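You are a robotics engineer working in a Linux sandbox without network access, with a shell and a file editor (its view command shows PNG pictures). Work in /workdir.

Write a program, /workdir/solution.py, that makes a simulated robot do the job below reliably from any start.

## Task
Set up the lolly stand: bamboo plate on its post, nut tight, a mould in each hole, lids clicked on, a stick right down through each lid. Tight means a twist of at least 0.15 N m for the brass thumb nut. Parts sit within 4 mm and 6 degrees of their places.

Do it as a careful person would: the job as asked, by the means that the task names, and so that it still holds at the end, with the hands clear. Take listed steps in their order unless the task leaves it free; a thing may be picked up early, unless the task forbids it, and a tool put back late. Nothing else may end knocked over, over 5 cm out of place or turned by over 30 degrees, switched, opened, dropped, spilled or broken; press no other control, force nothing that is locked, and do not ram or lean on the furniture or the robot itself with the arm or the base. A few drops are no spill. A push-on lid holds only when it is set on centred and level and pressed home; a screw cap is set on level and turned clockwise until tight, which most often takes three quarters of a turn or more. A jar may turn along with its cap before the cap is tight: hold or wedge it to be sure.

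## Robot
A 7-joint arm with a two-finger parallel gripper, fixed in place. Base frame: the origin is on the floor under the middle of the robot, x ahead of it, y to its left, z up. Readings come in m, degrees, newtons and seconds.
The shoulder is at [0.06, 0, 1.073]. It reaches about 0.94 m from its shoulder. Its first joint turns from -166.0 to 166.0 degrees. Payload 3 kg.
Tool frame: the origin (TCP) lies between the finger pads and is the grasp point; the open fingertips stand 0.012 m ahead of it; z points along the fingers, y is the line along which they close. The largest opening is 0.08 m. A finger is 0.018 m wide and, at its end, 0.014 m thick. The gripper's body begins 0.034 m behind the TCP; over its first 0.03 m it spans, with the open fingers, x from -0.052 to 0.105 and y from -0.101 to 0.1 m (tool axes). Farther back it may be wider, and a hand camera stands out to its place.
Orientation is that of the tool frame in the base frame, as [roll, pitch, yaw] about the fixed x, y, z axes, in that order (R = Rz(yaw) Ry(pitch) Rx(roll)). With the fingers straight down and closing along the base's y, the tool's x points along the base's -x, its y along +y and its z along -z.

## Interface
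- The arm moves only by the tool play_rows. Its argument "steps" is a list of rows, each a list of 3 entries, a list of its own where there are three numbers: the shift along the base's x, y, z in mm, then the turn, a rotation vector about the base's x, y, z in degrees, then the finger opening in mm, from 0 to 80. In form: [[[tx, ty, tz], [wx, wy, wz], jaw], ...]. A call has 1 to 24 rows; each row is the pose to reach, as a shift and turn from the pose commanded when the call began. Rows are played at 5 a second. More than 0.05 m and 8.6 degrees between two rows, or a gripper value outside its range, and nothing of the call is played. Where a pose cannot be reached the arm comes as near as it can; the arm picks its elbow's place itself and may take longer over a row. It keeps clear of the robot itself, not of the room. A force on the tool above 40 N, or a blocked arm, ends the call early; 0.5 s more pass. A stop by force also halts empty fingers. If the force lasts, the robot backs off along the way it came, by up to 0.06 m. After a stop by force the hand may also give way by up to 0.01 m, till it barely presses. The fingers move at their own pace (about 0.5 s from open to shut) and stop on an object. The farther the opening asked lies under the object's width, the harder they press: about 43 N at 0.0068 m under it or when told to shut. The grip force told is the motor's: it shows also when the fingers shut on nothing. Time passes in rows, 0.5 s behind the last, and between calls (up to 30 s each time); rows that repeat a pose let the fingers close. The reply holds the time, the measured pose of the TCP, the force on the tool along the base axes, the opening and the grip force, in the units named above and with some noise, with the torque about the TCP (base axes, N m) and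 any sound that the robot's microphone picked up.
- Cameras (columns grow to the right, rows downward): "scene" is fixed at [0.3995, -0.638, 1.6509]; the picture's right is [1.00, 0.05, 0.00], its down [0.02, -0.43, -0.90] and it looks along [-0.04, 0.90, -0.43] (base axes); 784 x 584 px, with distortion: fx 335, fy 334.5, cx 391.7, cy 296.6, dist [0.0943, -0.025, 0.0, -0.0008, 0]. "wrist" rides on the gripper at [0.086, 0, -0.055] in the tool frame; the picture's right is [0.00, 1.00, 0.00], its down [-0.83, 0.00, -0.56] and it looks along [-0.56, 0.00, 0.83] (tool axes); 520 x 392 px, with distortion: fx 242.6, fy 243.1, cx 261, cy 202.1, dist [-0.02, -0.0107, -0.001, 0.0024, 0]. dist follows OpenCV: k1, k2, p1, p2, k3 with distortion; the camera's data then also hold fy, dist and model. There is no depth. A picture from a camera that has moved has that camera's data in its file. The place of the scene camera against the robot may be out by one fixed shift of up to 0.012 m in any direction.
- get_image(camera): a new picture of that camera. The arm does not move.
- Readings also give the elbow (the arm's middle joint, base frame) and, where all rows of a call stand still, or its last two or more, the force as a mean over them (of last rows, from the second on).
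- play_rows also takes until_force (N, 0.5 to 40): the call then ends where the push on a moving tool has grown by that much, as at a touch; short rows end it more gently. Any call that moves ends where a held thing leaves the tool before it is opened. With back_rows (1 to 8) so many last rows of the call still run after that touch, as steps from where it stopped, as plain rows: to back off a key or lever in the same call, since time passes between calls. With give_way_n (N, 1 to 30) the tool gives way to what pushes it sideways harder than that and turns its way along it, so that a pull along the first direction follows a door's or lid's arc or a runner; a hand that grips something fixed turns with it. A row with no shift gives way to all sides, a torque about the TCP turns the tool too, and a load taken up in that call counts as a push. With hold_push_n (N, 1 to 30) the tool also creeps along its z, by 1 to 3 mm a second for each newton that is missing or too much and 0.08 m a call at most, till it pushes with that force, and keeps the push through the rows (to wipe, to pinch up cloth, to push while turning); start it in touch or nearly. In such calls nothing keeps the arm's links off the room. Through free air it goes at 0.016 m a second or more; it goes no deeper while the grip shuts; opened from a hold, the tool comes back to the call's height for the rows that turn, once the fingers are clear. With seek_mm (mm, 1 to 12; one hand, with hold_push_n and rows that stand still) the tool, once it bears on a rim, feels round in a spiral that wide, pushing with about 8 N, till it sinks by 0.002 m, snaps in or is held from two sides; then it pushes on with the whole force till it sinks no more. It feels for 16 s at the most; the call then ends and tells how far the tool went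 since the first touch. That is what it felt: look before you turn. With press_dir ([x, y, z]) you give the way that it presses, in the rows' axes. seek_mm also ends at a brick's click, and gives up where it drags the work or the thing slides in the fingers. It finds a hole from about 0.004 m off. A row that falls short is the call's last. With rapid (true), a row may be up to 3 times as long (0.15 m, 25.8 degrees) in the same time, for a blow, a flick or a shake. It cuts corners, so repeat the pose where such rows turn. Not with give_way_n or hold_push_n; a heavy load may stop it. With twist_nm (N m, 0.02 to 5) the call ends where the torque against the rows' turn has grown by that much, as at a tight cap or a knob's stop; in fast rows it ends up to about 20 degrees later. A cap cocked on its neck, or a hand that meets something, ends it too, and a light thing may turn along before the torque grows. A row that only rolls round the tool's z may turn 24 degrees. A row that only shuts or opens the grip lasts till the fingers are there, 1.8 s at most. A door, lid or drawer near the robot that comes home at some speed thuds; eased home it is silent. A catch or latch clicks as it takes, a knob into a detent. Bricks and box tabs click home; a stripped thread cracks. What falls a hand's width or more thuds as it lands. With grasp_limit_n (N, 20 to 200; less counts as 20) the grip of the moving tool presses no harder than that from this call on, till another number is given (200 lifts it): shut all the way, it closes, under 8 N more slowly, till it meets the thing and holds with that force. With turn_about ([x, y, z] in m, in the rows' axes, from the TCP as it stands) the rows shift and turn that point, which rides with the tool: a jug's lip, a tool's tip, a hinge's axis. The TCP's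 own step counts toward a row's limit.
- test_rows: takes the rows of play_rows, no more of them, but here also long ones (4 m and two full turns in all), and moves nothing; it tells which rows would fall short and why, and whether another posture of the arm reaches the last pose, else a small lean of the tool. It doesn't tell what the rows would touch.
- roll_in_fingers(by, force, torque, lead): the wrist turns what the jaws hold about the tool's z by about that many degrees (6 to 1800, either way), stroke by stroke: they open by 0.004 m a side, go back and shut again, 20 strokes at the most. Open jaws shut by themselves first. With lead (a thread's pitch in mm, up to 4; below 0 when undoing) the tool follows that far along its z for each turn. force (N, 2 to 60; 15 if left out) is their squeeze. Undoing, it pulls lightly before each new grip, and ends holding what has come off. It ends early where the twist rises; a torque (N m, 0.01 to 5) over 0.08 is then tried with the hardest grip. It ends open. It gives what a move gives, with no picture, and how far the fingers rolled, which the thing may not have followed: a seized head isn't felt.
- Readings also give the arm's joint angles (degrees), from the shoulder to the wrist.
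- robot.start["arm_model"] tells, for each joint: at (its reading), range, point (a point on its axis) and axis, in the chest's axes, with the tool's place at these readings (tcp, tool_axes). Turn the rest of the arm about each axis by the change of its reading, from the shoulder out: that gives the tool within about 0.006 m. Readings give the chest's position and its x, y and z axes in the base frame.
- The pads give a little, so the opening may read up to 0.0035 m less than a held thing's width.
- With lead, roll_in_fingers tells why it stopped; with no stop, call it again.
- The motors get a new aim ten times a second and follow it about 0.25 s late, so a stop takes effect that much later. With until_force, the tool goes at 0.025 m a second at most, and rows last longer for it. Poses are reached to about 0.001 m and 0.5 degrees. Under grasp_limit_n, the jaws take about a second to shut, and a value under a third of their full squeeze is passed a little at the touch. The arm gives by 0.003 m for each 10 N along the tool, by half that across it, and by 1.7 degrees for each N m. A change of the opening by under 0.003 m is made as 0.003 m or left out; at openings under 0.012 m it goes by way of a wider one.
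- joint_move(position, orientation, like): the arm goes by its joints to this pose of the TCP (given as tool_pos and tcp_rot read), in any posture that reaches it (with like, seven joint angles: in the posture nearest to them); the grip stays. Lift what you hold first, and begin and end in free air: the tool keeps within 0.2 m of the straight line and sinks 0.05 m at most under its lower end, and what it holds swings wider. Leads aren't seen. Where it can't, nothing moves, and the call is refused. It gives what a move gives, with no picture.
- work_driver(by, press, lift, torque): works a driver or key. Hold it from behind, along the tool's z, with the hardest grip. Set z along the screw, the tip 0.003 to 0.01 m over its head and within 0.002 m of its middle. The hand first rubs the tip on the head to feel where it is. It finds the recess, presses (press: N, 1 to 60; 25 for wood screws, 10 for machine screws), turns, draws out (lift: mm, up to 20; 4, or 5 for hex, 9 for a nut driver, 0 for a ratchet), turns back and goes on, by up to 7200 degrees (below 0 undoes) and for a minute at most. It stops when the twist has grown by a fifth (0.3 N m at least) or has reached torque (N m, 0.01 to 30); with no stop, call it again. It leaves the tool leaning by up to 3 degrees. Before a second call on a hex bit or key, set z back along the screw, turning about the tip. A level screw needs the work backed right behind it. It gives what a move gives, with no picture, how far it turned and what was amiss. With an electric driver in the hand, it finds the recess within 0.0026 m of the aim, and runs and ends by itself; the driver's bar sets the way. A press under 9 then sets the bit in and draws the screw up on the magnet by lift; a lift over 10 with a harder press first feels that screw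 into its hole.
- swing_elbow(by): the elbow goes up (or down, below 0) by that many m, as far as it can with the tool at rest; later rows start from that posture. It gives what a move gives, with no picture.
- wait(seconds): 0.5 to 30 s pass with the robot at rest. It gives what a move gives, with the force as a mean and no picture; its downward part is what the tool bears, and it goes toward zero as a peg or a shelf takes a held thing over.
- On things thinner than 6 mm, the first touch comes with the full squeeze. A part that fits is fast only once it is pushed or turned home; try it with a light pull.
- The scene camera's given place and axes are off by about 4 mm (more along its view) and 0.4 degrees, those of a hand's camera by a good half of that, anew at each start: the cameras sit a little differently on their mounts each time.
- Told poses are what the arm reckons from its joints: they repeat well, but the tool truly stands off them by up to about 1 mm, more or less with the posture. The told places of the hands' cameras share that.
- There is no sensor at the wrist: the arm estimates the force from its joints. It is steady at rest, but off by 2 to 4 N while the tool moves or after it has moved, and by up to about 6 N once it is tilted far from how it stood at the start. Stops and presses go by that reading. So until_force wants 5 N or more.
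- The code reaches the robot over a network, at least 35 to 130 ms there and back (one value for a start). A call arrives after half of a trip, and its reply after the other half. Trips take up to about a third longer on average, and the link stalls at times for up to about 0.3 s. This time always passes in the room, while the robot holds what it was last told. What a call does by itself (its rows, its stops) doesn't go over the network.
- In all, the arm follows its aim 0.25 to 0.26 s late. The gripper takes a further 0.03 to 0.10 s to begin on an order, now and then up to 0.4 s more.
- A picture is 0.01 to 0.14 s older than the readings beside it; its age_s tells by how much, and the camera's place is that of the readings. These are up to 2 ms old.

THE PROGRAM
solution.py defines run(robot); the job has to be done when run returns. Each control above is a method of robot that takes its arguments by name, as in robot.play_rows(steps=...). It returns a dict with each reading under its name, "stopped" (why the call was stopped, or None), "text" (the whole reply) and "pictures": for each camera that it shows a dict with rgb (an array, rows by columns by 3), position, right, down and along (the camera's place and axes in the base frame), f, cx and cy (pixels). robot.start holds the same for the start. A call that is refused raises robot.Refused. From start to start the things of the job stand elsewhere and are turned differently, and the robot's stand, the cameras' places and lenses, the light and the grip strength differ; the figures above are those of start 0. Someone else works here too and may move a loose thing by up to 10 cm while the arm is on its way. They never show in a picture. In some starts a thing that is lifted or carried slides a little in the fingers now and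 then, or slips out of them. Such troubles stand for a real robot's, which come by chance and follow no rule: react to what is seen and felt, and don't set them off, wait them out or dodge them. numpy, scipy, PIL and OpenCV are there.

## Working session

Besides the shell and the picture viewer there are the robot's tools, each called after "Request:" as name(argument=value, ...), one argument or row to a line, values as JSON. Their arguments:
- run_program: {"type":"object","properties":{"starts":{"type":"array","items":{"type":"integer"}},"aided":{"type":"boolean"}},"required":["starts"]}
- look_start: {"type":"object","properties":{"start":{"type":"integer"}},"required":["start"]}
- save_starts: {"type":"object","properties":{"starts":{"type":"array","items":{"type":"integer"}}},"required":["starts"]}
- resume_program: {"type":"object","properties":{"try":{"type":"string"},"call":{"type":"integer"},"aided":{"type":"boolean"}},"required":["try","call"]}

Start 0 reads:
time_s: 0.0
tool_pos: [0.0482, 0.3819, 1.1662]
tcp_rot: [-179.9, 0.0, -179.9]
ft_force: [0.0, 0.0, 0.0]
moment: [0.0, 0.0, 0.0]
opening: 0.0799
grasp_force: 0.1
joint angles: [67.2, -34.5, 19.7, 135.6, 11.2, 77.6, 81.1]
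elbow: [-0.01, -0.095, 1.3779]
chest position: [0.0, 0.0001, 1.0731]
chest axes: [[1.0, 0.0004, 0.0], [-0.0004, 1.0, 0.0], [0.0, 0.0, 1.0]]
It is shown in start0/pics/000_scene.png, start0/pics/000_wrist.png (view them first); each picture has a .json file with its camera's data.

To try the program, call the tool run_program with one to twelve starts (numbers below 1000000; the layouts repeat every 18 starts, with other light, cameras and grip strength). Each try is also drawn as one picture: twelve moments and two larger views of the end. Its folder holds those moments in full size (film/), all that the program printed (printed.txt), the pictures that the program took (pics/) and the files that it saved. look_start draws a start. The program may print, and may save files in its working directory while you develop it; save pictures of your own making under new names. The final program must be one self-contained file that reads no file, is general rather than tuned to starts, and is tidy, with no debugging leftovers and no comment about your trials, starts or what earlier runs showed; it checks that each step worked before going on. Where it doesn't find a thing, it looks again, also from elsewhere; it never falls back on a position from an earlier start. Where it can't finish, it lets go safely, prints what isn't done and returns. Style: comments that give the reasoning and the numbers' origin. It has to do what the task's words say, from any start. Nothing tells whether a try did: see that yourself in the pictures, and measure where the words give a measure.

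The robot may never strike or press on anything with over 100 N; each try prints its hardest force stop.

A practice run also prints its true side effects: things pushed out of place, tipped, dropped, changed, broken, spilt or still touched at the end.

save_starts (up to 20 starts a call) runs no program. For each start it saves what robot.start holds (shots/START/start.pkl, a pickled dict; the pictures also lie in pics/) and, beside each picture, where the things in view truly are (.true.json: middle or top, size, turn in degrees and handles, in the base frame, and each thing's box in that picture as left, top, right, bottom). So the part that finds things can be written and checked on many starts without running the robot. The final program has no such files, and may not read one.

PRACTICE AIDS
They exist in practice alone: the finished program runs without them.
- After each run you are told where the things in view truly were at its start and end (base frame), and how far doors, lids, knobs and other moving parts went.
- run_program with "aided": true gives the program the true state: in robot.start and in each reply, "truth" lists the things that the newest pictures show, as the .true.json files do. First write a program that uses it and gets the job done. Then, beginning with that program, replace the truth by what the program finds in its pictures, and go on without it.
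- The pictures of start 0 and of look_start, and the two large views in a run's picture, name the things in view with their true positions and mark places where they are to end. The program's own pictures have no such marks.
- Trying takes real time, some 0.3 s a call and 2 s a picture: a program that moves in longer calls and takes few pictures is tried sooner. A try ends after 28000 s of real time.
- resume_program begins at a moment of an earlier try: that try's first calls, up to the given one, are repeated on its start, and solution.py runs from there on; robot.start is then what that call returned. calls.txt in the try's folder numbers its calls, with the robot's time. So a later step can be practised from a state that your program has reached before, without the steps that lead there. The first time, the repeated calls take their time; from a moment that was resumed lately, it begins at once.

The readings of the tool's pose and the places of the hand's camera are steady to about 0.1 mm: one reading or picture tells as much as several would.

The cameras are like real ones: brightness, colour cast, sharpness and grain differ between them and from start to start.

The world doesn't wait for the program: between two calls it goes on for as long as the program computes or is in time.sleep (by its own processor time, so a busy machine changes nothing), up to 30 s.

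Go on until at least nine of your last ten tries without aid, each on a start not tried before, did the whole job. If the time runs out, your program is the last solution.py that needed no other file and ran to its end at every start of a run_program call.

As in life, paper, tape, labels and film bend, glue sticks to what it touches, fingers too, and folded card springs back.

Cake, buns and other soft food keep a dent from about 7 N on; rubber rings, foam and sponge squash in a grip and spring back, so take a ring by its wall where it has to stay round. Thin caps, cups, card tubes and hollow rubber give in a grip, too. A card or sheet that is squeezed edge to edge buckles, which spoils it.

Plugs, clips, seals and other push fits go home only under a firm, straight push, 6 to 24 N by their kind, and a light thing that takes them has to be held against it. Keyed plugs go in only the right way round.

```bash
cd /workdir; ls -laR . | head -50; cat start0/pics/*.json; nproc; free -g; python3 -c "import cv2, scipy, numpy; print(cv2.__version__, scipy.__version__, numpy.__version__)"; python3 --version
```

```text
.:
total 16
drwxr-xr-x  4 agent agent 4096 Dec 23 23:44 .
drwxr-xr-x 22 root  root  4096 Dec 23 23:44 ..
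drwxr-xr-x  2 agent agent 4096 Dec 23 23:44 pics
drwxr-xr-x  3 agent agent 4096 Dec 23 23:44 start0

./pics:
total 8
drwxr-xr-x 2 agent agent 4096 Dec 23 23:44 .
drwxr-xr-x 4 agent agent 4096 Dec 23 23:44 ..

./start0:
total 12
drwxr-xr-x 3 agent agent 4096 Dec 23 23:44 .
drwxr-xr-x 4 agent agent 4096 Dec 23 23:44 ..
drwxr-xr-x 2 agent agent 4096 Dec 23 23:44 pics

./start0/pics:
total 944
drwxr-xr-x 2 agent agent   4096 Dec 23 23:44 .
drwxr-xr-x 3 agent agent   4096 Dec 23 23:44 ..
-rw-r--r-- 1 agent agent    270 Jan  1  1970 000_scene.json
-rw-r--r-- 1 agent agent 668454 Jan  1  1970 000_scene.png
-rw-r--r-- 1 agent agent    274 Jan  1  1970 000_wrist.json
-rw-r--r-- 1 agent agent 276980 Jan  1  1970 000_wrist.png
{"position": [0.3995, -0.638, 1.6509], "right": [0.9989, 0.046, 0.0], "down": [0.0197, -0.4291, -0.903], "along": [-0.0415, 0.9021, -0.4296], "f": 335.0, "cx": 391.7, "cy": 296.6, "fy": 334.5, "dist": [0.0943, -0.025, 0.0, -0.0008, 0], "model": "radial", "age_s": 0.051}{"position": [-0.0378, 0.3818, 1.2208], "right": [-0.0011, 1.0, -0.001], "down": [0.8271, 0.0014, 0.5621], "along": [0.5621, -0.0002, -0.8271], "f": 242.6, "cx": 261.0, "cy": 202.1, "fy": 243.1, "dist": [-0.02, -0.0107, -0.001, 0.0024, 0], "model": "radial", "age_s": 0.039}2
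               total        used        free      shared  buff/cache   available
Mem:               3           0           3           0           0           3
Swap:              0           0           0
4.12.0 1.16.1 2.3.5
Python 3.13.15
```

View /workdir/start0/pics/000_scene.png

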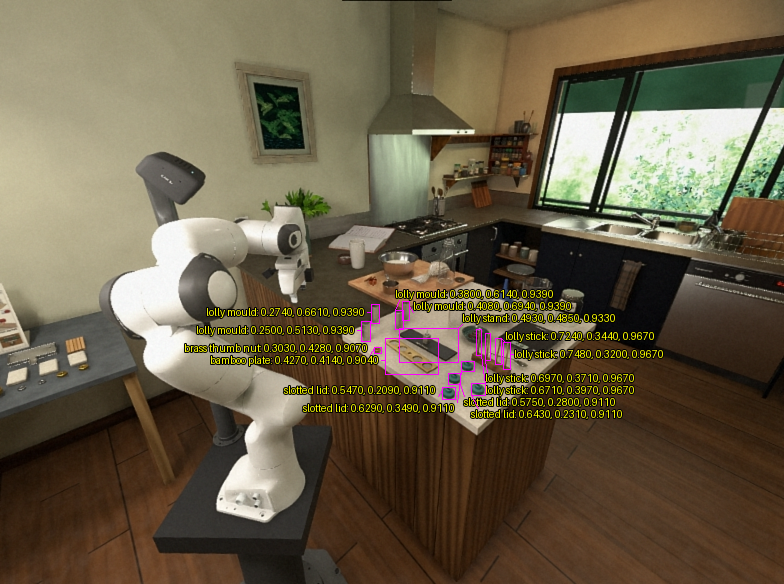

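View /workdir/start0/pics/000_wrist.png

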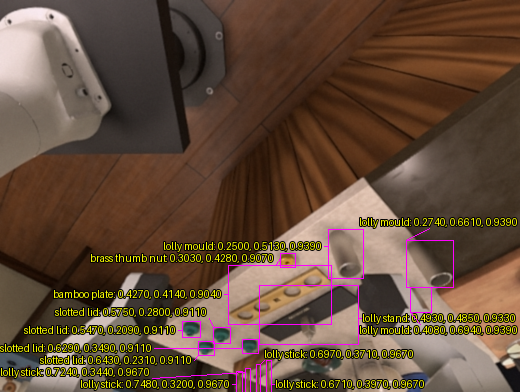

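Request:
save_starts(
  starts=[0,1,2,3,4,5,6,7,8,9,10,11,12,13,14,15,16,17],
)

```text
shots/0: start.pkl, pics/000_scene.true.json, pics/000_wrist.true.json
shots/1: start.pkl, pics/000_scene.true.json, pics/000_wrist.true.json
shots/2: start.pkl, pics/000_scene.true.json, pics/000_wrist.true.json
shots/3: start.pkl, pics/000_scene.true.json, pics/000_wrist.true.json
shots/4: start.pkl, pics/000_scene.true.json, pics/000_wrist.true.json
shots/5: start.pkl, pics/000_scene.true.json, pics/000_wrist.true.json
shots/6: start.pkl, pics/000_scene.true.json, pics/000_wrist.true.json
shots/7: start.pkl, pics/000_scene.true.json, pics/000_wrist.true.json
shots/8: start.pkl, pics/000_scene.true.json, pics/000_wrist.true.json
shots/9: start.pkl, pics/000_scene.true.json, pics/000_wrist.true.json
shots/10: start.pkl, pics/000_scene.true.json, pics/000_wrist.true.json
shots/11: start.pkl, pics/000_scene.true.json, pics/000_wrist.true.json
shots/12: start.pkl, pics/000_scene.true.json, pics/000_wrist.true.json
shots/13: start.pkl, pics/000_scene.true.json, pics/000_wrist.true.json
shots/14: start.pkl, pics/000_scene.true.json, pics/000_wrist.true.json
shots/15: start.pkl, pics/000_scene.true.json, pics/000_wrist.true.json
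shots/16: start.pkl, pics/000_scene.true.json, pics/000_wrist.true.json
shots/17: start.pkl, pics/000_scene.true.json, pics/000_wrist.true.json
```

```bash
cd /workdir; ls -R shots/0; cat shots/0/pics/000_scene.true.json; echo; python3 -c "
import pickle
s=pickle.load(open('shots/0/start.pkl','rb'))
def show(d,ind=0):
    for k,v in d.items():
        if isinstance(v,dict): print(' '*ind+k); show(v,ind+2)
        elif hasattr(v,'shape') and v.size>20: print(' '*ind+k,v.shape,v.dtype)
        else: print(' '*ind+k,repr(v))
show(s)
"
```

```text
shots/0:
pics
start.pkl

shots/0/pics:
000_scene.json
000_scene.png
000_scene.true.json
000_wrist.json
000_wrist.png
000_wrist.true.json
{"time_s": 0.0, "things": [{"name": "lolly stand", "centre": [0.493, 0.485, 0.933], "size": [0.244, 0.072, 0.067], "yaw": -44.0, "tilt": 0, "foot_top_z": [0.9, 0.967], "box": [399, 328, 458, 362]}, {"name": "bamboo plate", "centre": [0.427, 0.414, 0.904], "size": [0.24, 0.054, 0.008], "yaw": -49.0, "tilt": 0, "foot_top_z": [0.9, 0.908], "box": [385, 338, 438, 374]}, {"name": "lolly mould", "centre": [0.25, 0.513, 0.939], "size": [0.035, 0.035, 0.078], "yaw": -85.0, "tilt": 0, "foot_top_z": [0.9, 0.978], "box": [361, 321, 370, 341]}, {"name": "lolly stick", "centre": [0.748, 0.32, 0.967], "size": [0.01, 0.003, 0.125], "yaw": 45.0, "tilt": 1, "foot_top_z": [0.904, 1.029], "box": [503, 342, 510, 369]}, {"name": "lolly mould", "centre": [0.274, 0.661, 0.939], "size": [0.035, 0.035, 0.078], "yaw": -71.0, "tilt": 0, "foot_top_z": [0.9, 0.978], "box": [371, 304, 379, 323]}, {"name": "lolly stick", "centre": [0.724, 0.344, 0.967], "size": [0.01, 0.003, 0.125], "yaw": 45.0, "tilt": 1, "foot_top_z": [0.904, 1.029], "box": [495, 338, 501, 364]}, {"name": "lolly mould", "centre": [0.38, 0.614, 0.939], "size":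 [0.035, 0.035, 0.078], "yaw": -54.0, "tilt": 0, "foot_top_z": [0.9, 0.978], "box": [395, 310, 403, 329]}, {"name": "lolly stick", "centre": [0.697, 0.371, 0.967], "size": [0.01, 0.003, 0.125], "yaw": 45.0, "tilt": 1, "foot_top_z": [0.904, 1.029], "box": [485, 333, 490, 360]}, {"name": "lolly mould", "centre": [0.408, 0.694, 0.939], "size": [0.035, 0.035, 0.078], "yaw": -12.0, "tilt": 0, "foot_top_z": [0.9, 0.978], "box": [402, 301, 409, 320]}, {"name": "lolly stick", "centre": [0.671, 0.397, 0.967], "size": [0.01, 0.003, 0.125], "yaw": 45.0, "tilt": 1, "foot_top_z": [0.904, 1.029], "box": [476, 329, 481, 355]}, {"name": "brass thumb nut", "centre": [0.303, 0.428, 0.907], "size": [0.027, 0.027, 0.015], "yaw": -86.0, "tilt": 0, "foot_top_z": [0.9, 0.915], "box": [374, 347, 381, 353]}, {"name": "slotted lid", "centre": [0.575, 0.28, 0.911], "size": [0.042, 0.042, 0.022], "yaw": -50.0, "tilt": 0, "foot_top_z": [0.9, 0.922], "box": [448, 373, 460, 384]}, {"name": "slotted lid", "centre": [0.547, 0.209, 0.911], "size": [0.042, 0.042, 0.022], "yaw": -54.0, "tilt": 0, "foot_top_z": [0.9, 0.922], "box": [442, 387, 455, 399]}, {"name": "slotted lid", "centre": [0.629, 0.349, 0.911], "size": [0.042, 0.042, 0.022], "yaw": -57.0, "tilt": 0, "foot_top_z": [0.9, 0.922], "box": [461, 361, 474, 371]}, {"name": "slotted lid", "centre": [0.643, 0.231, 0.911], "size": [0.042, 0.042, 0.022], "yaw": -60.0, "tilt": 0, "foot_top_z": [0.9, 0.922], "box": [471, 383, 485, 395]}]}
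stopped None
text 'time_s: 0.0\ntool_pos: [0.0482, 0.3819, 1.1662]\ntcp_rot: [-179.9, 0.0, -179.9]\nft_force: [0.0, 0.0, 0.0]\nmoment: [0.0, 0.0, 0.0]\nopening: 0.0799\ngrasp_force: 0.1\njoint angles: [67.2, -34.5, 19.7, 135.6, 11.2, 77.6, 81.1]\nelbow: [-0.01, -0.095, 1.3779]\nchest position: [0.0, 0.0001, 1.0731]\nchest axes: [[1.0, 0.0004, 0.0], [-0.0004, 1.0, 0.0], [0.0, 0.0, 1.0]]'
time_s 0.0
tool_pos [0.0482, 0.3819, 1.1662]
tcp_rot [-179.9, 0.0, -179.9]
ft_force [0.0, 0.0, 0.0]
moment [0.0, 0.0, 0.0]
opening 0.0799
grasp_force 0.1
joint angles [67.2, -34.5, 19.7, 135.6, 11.2, 77.6, 81.1]
elbow [-0.01, -0.095, 1.3779]
chest position [0.0, 0.0001, 1.0731]
chest axes [[1.0, 0.0004, 0.0], [-0.0004, 1.0, 0.0], [0.0, 0.0, 1.0]]
pictures
  scene
    position array([ 0.3995, -0.638 ,  1.6509])
    right array([0.9989, 0.046 , 0.    ])
    down array([ 0.0197, -0.4291, -0.903 ])
    along array([-0.0415,  0.9021, -0.4296])
    f 335.0
    cx 391.7
    cy 296.6
    fy 334.5
    dist array([ 0.0943, -0.025 ,  0.    , -0.0008,  0.    ])
    model 'radial'
    age_s 0.051
    rgb (584, 784, 3) uint8
  wrist
    position array([-0.0378,  0.3818,  1.2208])
    right array([-0.0011,  1.    , -0.001 ])
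    down array([0.8271, 0.0014, 0.5621])
    along array([ 5.621e-01, -2.000e-04, -8.271e-01])
    f 242.6
    cx 261.0
    cy 202.1
    fy 243.1
    dist array([-0.02  , -0.0107, -0.001 ,  0.0024,  0.    ])
    model 'radial'
    age_s 0.039
    rgb (392, 520, 3) uint8
arm_model
  at [67.17, -34.46, 19.65, 135.62, 11.24, 77.55, 81.08]
  range [[-164.0, 164.0], [-99.0, 99.0], [-164.0, 164.0], [6.0, 174.0], [-164.0, 164.0], [-33.0, 179.0], [-209.0, 119.0]]
  point [[0.06, 0.0, 0.0], [0.06, 0.0, 0.0], [-0.0094, -0.1648, 0.2605], [-0.0101, -0.095, 0.3045], [0.0346, 0.2952, 0.3004], [0.0346, 0.2952, 0.3004], [0.0482, 0.382, 0.1933]]
  axis [[0.0, 0.0, 1.0], [-0.9217, 0.3879, 0.0], [-0.2195, -0.5216, 0.8245], [-0.9756, 0.1098, -0.1903], [0.1508, 0.9646, -0.2165], [-0.988, 0.1544, 0.0], [-0.0001, -0.0009, -1.0]]
  slides [False, False, False, False, False, False, False]
  tcp [0.0482, 0.3819, 0.0933]
  tool_axes [[-1.0, -0.0006, 0.0001], [-0.0006, 1.0, -0.0009], [-0.0001, -0.0009, -1.0]]
```

```bash
cd /workdir; cat > ls_starts.py <<'E'
import pickle,json,numpy as np,sys
for s in range(18):
    st=pickle.load(open(f'shots/{s}/start.pkl','rb'))
    t=json.load(open(f'shots/{s}/pics/000_scene.true.json'))
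    p=st['pictures']
    print('==',s,st['tool_pos'],st['tcp_rot'],st['chest position'],st['joint angles'],'cam',p['scene']['position'],p['scene']['along'],p['scene']['f'],p['scene']['rgb'].shape,p['wrist']['f'],p['wrist']['rgb'].shape,p['wrist']['model'])
    for th in sorted(t['things'],key=lambda a:a['name']):
        print('   ',th['name'],th['centre'],th['size'],th['yaw'],th['tilt'],th['foot_top_z'],{k:v for k,v in th.items() if k not in('name','centre','size','yaw','tilt','foot_top_z','box')})
E
python3 ls_starts.py > starts.txt; grep == starts.txt; sed -n 17,80p starts.txt
```

```text
== 0 [0.0482, 0.3819, 1.1662] [-179.9, 0.0, -179.9] [0.0, 0.0001, 1.0731] [67.2, -34.5, 19.7, 135.6, 11.2, 77.6, 81.1] cam [ 0.3995 -0.638   1.6509] [-0.0415  0.9021 -0.4296] 335.0 (584, 784, 3) 242.6 (392, 520, 3) radial
== 1 [0.3356, 0.3293, 1.2497] [-180.0, 0.0, -180.0] [-0.0, -0.0002, 1.073] [44.6, -22.9, 4.3, 116.1, 1.7, 86.8, 48.5] cam [ 0.3949 -0.4892  1.6508] [-0.3853  0.8177 -0.4277] 395.8 (584, 784, 3) 242.6 (392, 520, 3) radial
== 2 [0.2613, 0.3214, 1.2115] [-180.0, 0.0, 180.0] [-0.0001, -0.0002, 1.073] [55.1, -32.5, 2.1, 129.6, 1.1, 82.9, 56.8] cam [ 0.3958 -0.4886  1.4912] [-0.3146  0.862  -0.3976] 361.6 (584, 784, 3) 242.6 (392, 520, 3) radial
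== 3 [0.3822, -0.2426, 1.1949] [-179.9, -0.1, 179.9] [-0.0003, -0.0001, 1.073] [-28.9, -28.5, -6.4, 128.7, -3.2, 79.7, -33.9] cam [0.0501 0.6405 1.4873] [ 0.0126 -0.7155 -0.6985] 280.1 (584, 784, 3) 242.6 (392, 520, 3) radial
== 4 [0.2867, 0.3285, 1.244] [180.0, 0.0, -180.0] [0.0002, -0.0001, 1.0729] [49.3, -28.3, 4.6, 121.5, 2.2, 86.8, 53.3] cam [0.0564 0.4986 1.485 ] [ 0.4827 -0.1056 -0.8694] 308.0 (584, 784, 3) 242.6 (392, 520, 3) radial
== 5 [0.4026, 0.1558, 1.1665] [179.9, -0.1, -179.9] [0.0001, -0.0, 1.073] [21.0, -33.2, 2.7, 136.6, 1.6, 76.7, 22.8] cam [0.0537 0.6447 1.645 ] [ 0.2812 -0.3995 -0.8725] 315.4 (584, 784, 3) 242.6 (392, 520, 3) radial
== 6 [0.3047, 0.2169, 1.1539] [180.0, 0.0, -180.0] [0.0001, 0.0001, 1.0729] [58.7, -44.0, -13.1, 144.6, -9.3, 78.8, 51.0] cam [ 0.2221 -0.6371  1.4944] [ 0.1588  0.9742 -0.1604] 361.2 (584, 784, 3) 242.6 (392, 520, 3) radial
== 7 [-0.0235, 0.4261, 1.1604] [180.0, 0.0, -179.9] [0.0001, -0.0001, 1.073] [72.0, -25.2, 24.7, 128.7, 10.6, 74.7, 91.6] cam [ 0.3984 -0.6385  1.6501] [-0.1238  0.8671 -0.4825] 393.2 (584, 784, 3) 242.6 (392, 520, 3) radial
== 8 [0.2811, 0.3337, 1.1955] [-179.9, 0.2, 180.0] [-0.0001, 0.0001, 1.0729] [52.0, -29.0, 3.7, 129.1, 1.6, 79.8, 54.9] cam [ 0.0516 -0.4882  1.4907] [ 0.1213  0.8931 -0.4331] 340.1 (584, 784, 3) 242.6 (392, 520, 3) radial
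== 9 [0.0969, 0.4968, 1.2046] [180.0, 0.0, 180.0] [0.0001, 0.0, 1.0731] [69.1, -12.0, 15.0, 111.9, 3.1, 79.8, 83.1] cam [ 0.3964 -0.4903  1.6482] [-0.271   0.7329 -0.624 ] 286.3 (584, 784, 3) 242.6 (392, 520, 3) radial
== 10 [0.4002, 0.0906, 1.1451] [-180.0, 0.0, -180.0] [-0.0002, 0.0002, 1.0731] [13.1, -37.7, 1.4, 142.9, 0.9, 74.8, 14.0] cam [0.2216 0.497  1.6437] [ 0.1247 -0.2291 -0.9654] 260.6 (584, 784, 3) 242.6 (392, 520, 3) radial
== 11 [0.3589, 0.1104, 1.1515] [180.0, 0.0, -179.9] [-0.0, 0.0, 1.073] [21.2, -44.4, -0.7, 146.2, -0.5, 78.2, 20.7] cam [0.0531 0.6433 1.4855] [ 0.2314 -0.5056 -0.8311] 269.9 (584, 784, 3) 242.6 (392, 520, 3) radial
== 12 [0.1088, 0.491, 1.1703] [179.8, 0.0, -180.0] [0.0, -0.0002, 1.0729] [69.7, -12.8, 13.3, 117.8, 3.0, 74.5, 81.9] cam [ 0.3952 -0.6401  1.4761] [-0.3588  0.7432 -0.5648] 320.9 (584, 784, 3) 242.6 (392, 520, 3) radial
== 13 [0.3072, 0.3583, 1.1665] [-180.0, 0.0, -179.8] [-0.0001, -0.0001, 1.0729] [54.8, -22.5, 0.5, 127.9, 0.2, 74.6, 55.1] cam [ 0.3971 -0.6405  1.6348] [-0.2179  0.7174 -0.6617] 325.9 (584, 784, 3) 242.6 (392, 520, 3) radial
== 14 [0.5017, -0.0254, 1.1478] [180.0, 0.1, 180.0] [0.0, 0.0001, 1.073] [-1.8, -21.0, -1.3, 129.4, -0.5, 71.5, -2.8] cam [0.0547 0.4952 1.4852] [ 0.3555 -0.3687 -0.8589] 260.6 (584, 784, 3) 242.6 (392, 520, 3) radial
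== 15 [0.3615, 0.2403, 1.2419] [180.0, 0.0, 180.0] [0.0001, -0.0, 1.073] [32.0, -30.8, 4.8, 123.6, 2.5, 87.1, 36.0] cam [0.0551 0.6475 1.6445] [ 0.3815 -0.1865 -0.9054] 293.8 (584, 784, 3) 242.6 (392, 520, 3) radial
== 16 [0.1557, 0.4306, 1.1724] [-180.0, 0.0, 180.0] [0.0001, 0.0001, 1.0732] [75.3, -21.5, 1.9, 126.2, 0.7, 75.3, 76.8] cam [ 0.4048 -0.6377  1.4823] [ 0.3582  0.9287 -0.0961] 357.6 (584, 784, 3) 242.6 (392, 520, 3) radial
== 17 [0.2946, -0.2359, 1.1735] [-180.0, 0.0, -180.0] [-0.0002, 0.0, 1.073] [-23.5, -43.5, -16.0, 141.0, -11.1, 81.5, -33.6] cam [0.0555 0.6418 1.6477] [ 0.4185 -0.617  -0.6665] 359.7 (584, 784, 3) 242.6 (392, 520, 3) radial
== 1 [0.3356, 0.3293, 1.2497] [-180.0, 0.0, -180.0] [-0.0, -0.0002, 1.073] [44.6, -22.9, 4.3, 116.1, 1.7, 86.8, 48.5] cam [ 0.3949 -0.4892  1.6508] [-0.3853  0.8177 -0.4277] 395.8 (584, 784, 3) 242.6 (392, 520, 3) radial
    bamboo plate [0.26, 0.429, 0.904] [0.24, 0.054, 0.008] -41.0 0 [0.9, 0.908] {}
    brass thumb nut [0.036, 0.627, 0.907] [0.027, 0.027, 0.015] 36.0 0 [0.9, 0.915] {}
    dried date [0.501, 0.563, 0.915] [0.04, 0.02, 0.017] -50.0 10 [0.903, 0.927] {}
    lolly mould [0.145, 0.576, 0.939] [0.035, 0.035, 0.078] -83.0 0 [0.9, 0.978] {}
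    lolly mould [0.107, 0.682, 0.939] [0.035, 0.035, 0.078] -29.0 0 [0.9, 0.978] {}
    lolly mould [0.362, 0.707, 0.939] [0.035, 0.035, 0.078] -44.0 0 [0.9, 0.978] {}
    lolly mould [0.194, 0.68, 0.939] [0.035, 0.035, 0.078] -119.0 0 [0.9, 0.978] {}
    lolly stand [0.324, 0.559, 0.933] [0.244, 0.072, 0.067] -45.0 0 [0.9, 0.967] {}
    lolly stick [0.571, 0.355, 0.967] [0.01, 0.003, 0.125] 45.0 1 [0.904, 1.029] {}
    lolly stick [0.548, 0.379, 0.967] [0.01, 0.003, 0.125] 45.0 1 [0.904, 1.029] {}
    lolly stick [0.52, 0.406, 0.967] [0.01, 0.003, 0.125] 45.0 1 [0.904, 1.029] {}
    lolly stick [0.495, 0.432, 0.967] [0.01, 0.003, 0.125] 45.0 1 [0.904, 1.029] {}
    slotted lid [0.374, 0.307, 0.911] [0.042, 0.042, 0.022] -49.0 0 [0.9, 0.922] {}
    slotted lid [0.407, 0.21, 0.911] [0.042, 0.042, 0.022] -51.0 0 [0.9, 0.922] {}
    slotted lid [0.423, 0.36, 0.911] [0.042, 0.042, 0.022] -63.0 0 [0.9, 0.922] {}
    slotted lid [0.484, 0.288, 0.911] [0.042, 0.042, 0.022] -66.0 0 [0.9, 0.922] {}
== 2 [0.2613, 0.3214, 1.2115] [-180.0, 0.0, 180.0] [-0.0001, -0.0002, 1.073] [55.1, -32.5, 2.1, 129.6, 1.1, 82.9, 56.8] cam [ 0.3958 -0.4886  1.4912] [-0.3146  0.862  -0.3976] 361.6 (584, 784, 3) 242.6 (392, 520, 3) radial
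    bamboo plate [0.182, 0.345, 0.904] [0.24, 0.054, 0.008] 0.0 0 [0.9, 0.908] {}
    brass thumb nut [0.122, 0.41, 0.907] [0.027, 0.027, 0.015] -4.0 0 [0.9, 0.915] {}
    dried date [0.256, 0.652, 0.915] [0.04, 0.02, 0.017] -5.0 10 [0.903, 0.927] {}
    lolly mould [-0.039, 0.453, 0.939] [0.035, 0.035, 0.078] -1.0 0 [0.9, 0.978] {}
    lolly mould [-0.079, 0.377, 0.939] [0.035, 0.035, 0.078] 21.0 0 [0.9, 0.978] {}
    lolly mould [0.001, 0.719, 0.939] [0.035, 0.035, 0.078] -13.0 0 [0.9, 0.978] {}
    lolly mould [-0.034, 0.517, 0.939] [0.035, 0.035, 0.078] 75.0 0 [0.9, 0.978] {}
    lolly stand [0.153, 0.527, 0.933] [0.244, 0.072, 0.067] -22.0 0 [0.9, 0.967] {}
    lolly stick [0.452, 0.555, 0.967] [0.01, 0.003, 0.125] 90.0 1 [0.904, 1.029] {}
    lolly stick [0.42, 0.555, 0.967] [0.01, 0.003, 0.125] 90.0 1 [0.904, 1.029] {}
    lolly stick [0.38, 0.555, 0.967] [0.01, 0.003, 0.125] 90.0 1 [0.904, 1.029] {}
    lolly stick [0.344, 0.555, 0.967] [0.01, 0.003, 0.125] 90.0 1 [0.904, 1.029] {}
    slotted lid [0.362, 0.363, 0.911] [0.042, 0.042, 0.022] 8.0 0 [0.9, 0.922] {}
    slotted lid [0.446, 0.401, 0.911] [0.042, 0.042, 0.022] -19.0 0 [0.9, 0.922] {}
    slotted lid [0.347, 0.459, 0.911] [0.042, 0.042, 0.022] 0.0 0 [0.9, 0.922] {}
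    slotted lid [0.407, 0.469, 0.911] [0.042, 0.042, 0.022] 9.0 0 [0.9, 0.922] {}
== 3 [0.3822, -0.2426, 1.1949] [-179.9, -0.1, 179.9] [-0.0003, -0.0001, 1.073] [-28.9, -28.5, -6.4, 128.7, -3.2, 79.7, -33.9] cam [0.0501 0.6405 1.4873] [ 0.0126 -0.7155 -0.6985] 280.1 (584, 784, 3) 242.6 (392, 520, 3) radial
    bamboo plate [0.591, -0.014, 0.904] [0.24, 0.054, 0.008] -90.0 0 [0.9, 0.908] {}
    brass thumb nut [0.556, 0.243, 0.907] [0.027, 0.027, 0.015] -146.0 0 [0.9, 0.915] {}
    lolly mould [0.569, 0.149, 0.939] [0.035, 0.035, 0.078] -27.0 0 [0.9, 0.978] {}
    lolly mould [0.634, 0.219, 0.939] [0.035, 0.035, 0.078] 111.0 0 [0.9, 0.978] {}
    lolly mould [0.791, 0.058, 0.939] [0.035, 0.035, 0.078] -21.0 0 [0.9, 0.978] {}
    lolly mould [0.706, 0.238, 0.939] [0.035, 0.035, 0.078] -93.0 0 [0.9, 0.978] {}
    lolly stand [0.679, 0.025, 0.933] [0.244, 0.072, 0.067] -87.0 0 [0.9, 0.967] {}
    lolly stick [0.755, -0.303, 0.967] [0.01, 0.003, 0.125] 0.0 1 [0.904, 1.029] {}
    lolly stick [0.755, -0.27, 0.967] [0.01, 0.003, 0.125] 0.0 1 [0.904, 1.029] {}
    lolly stick [0.755, -0.231, 0.967] [0.01, 0.003, 0.125] 0.0 1 [0.904, 1.029] {}
    lolly stick [0.755, -0.195, 0.967] [0.01, 0.003, 0.125] 0.0 1 [0.904, 1.029] {}
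    slotted lid [0.548, -0.198, 0.911] [0.042, 0.042, 0.022] -119.0 0 [0.9, 0.922] {}
    slotted lid [0.571, -0.296, 0.911] [0.042, 0.042, 0.022] -101.0 0 [0.9, 0.922] {}
    slotted lid [0.637, -0.204, 0.911] [0.042, 0.042, 0.022] -55.0 0 [0.9, 0.922] {}
    slotted lid [0.702, -0.291, 0.911] [0.042, 0.042, 0.022] -90.0 0 [0.9, 0.922] {}
== 4 [0.2867, 0.3285, 1.244] [180.0, 0.0, -180.0] [0.0002, -0.0001, 1.0729] [49.3, -28.3, 4.6, 121.5, 2.2, 86.8, 53.3] cam [0.0564 0.4986 1.485 ] [ 0.4827 -0.1056 -0.8694] 308.0 (584, 784, 3) 242.6 (392, 520, 3) radial
    bamboo plate [0.258, 0.422, 0.904] [0.24, 0.054, 0.008] -48.0 0 [0.9, 0.908] {}
    brass thumb nut [0.13, 0.545, 0.907] [0.027, 0.027, 0.015] -39.0 0 [0.9, 0.915] {}
    lolly mould [0.077, 0.622, 0.939] [0.035, 0.035, 0.078] 75.0 0 [0.9, 0.978] {}
    lolly mould [0.107, 0.701, 0.939] [0.035, 0.035, 0.078] -62.0 0 [0.9, 0.978] {}
    lolly mould [0.4, 0.779, 0.939] [0.035, 0.035, 0.078] 128.0 0 [0.9, 0.978] {}
    lolly mould [0.183, 0.723, 0.939] [0.035, 0.035, 0.078] -112.0 0 [0.9, 0.978] {}
    lolly stand [0.307, 0.529, 0.933] [0.244, 0.072, 0.067] -56.0 0 [0.9, 0.967] {}
    lolly stick [0.571, 0.355, 0.967] [0.01, 0.003, 0.125] 45.0 1 [0.904, 1.029] {}
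    lolly stick [0.548, 0.379, 0.967] [0.01, 0.003, 0.125] 45.0 1 [0.904, 1.029] {}
    lolly stick [0.52, 0.406, 0.967] [0.01, 0.003, 0.125] 45.0 1 [0.904, 1.029] {}
    lolly stick [0.495, 0.432, 0.967] [0.01, 0.003, 0.125] 45.0 1 [0.904, 1.029] {}
    slotted lid [0.384, 0.312, 0.911] [0.042, 0.042, 0.022] -35.0 0 [0.9, 0.922] {}
    slotted lid [0.44, 0.235, 0.911] [0.042, 0.042, 0.022] -22.0 0 [0.9, 0.922] {}
```

```bash
cd /workdir; mkdir -p v; cat > m.py <<'E'
import pickle,json,numpy as np,cv2
ims=[]
for s in range(18):
    st=pickle.load(open(f'shots/{s}/start.pkl','rb'))
    t=json.load(open(f'shots/{s}/pics/000_scene.true.json'))
    b=np.array([x['box'] for x in t['things']])
    c=(b[:,:2].min(0)+b[:,2:].max(0))//2
    im=st['pictures']['scene']['rgb']
    im=cv2.copyMakeBorder(im,200,200,200,200,0)
    cr=im[c[1]+200-80:c[1]+280,c[0]+200-120:c[0]+320]
    cr=cv2.resize(cr,None,fx=2.5,fy=2.5,interpolation=cv2.INTER_CUBIC)
    cv2.putText(cr,str(s),(5,25),0,1,(255,255,0),2)
    ims.append(cr[:,:,::-1])
for k in range(2):
    cv2.imwrite(f'v/m{k}.png',np.vstack([np.hstack(ims[k*9+i*3:k*9+i*3+3]) for i in range(3)]))
E
python3 m.py
```

```text
Traceback (most recent call last):
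  File "/workdir/m.py", line 6, in <module>
    b=np.array([x['box'] for x in t['things']])
                ~^^^^^^^
KeyError: 'box'
```

View /workdir/v/m0.png

```text
The path /workdir/v/m0.png does not exist. Please provide a valid path.
```

View /workdir/v/m1.png

```text
The path /workdir/v/m1.png does not exist. Please provide a valid path.
```

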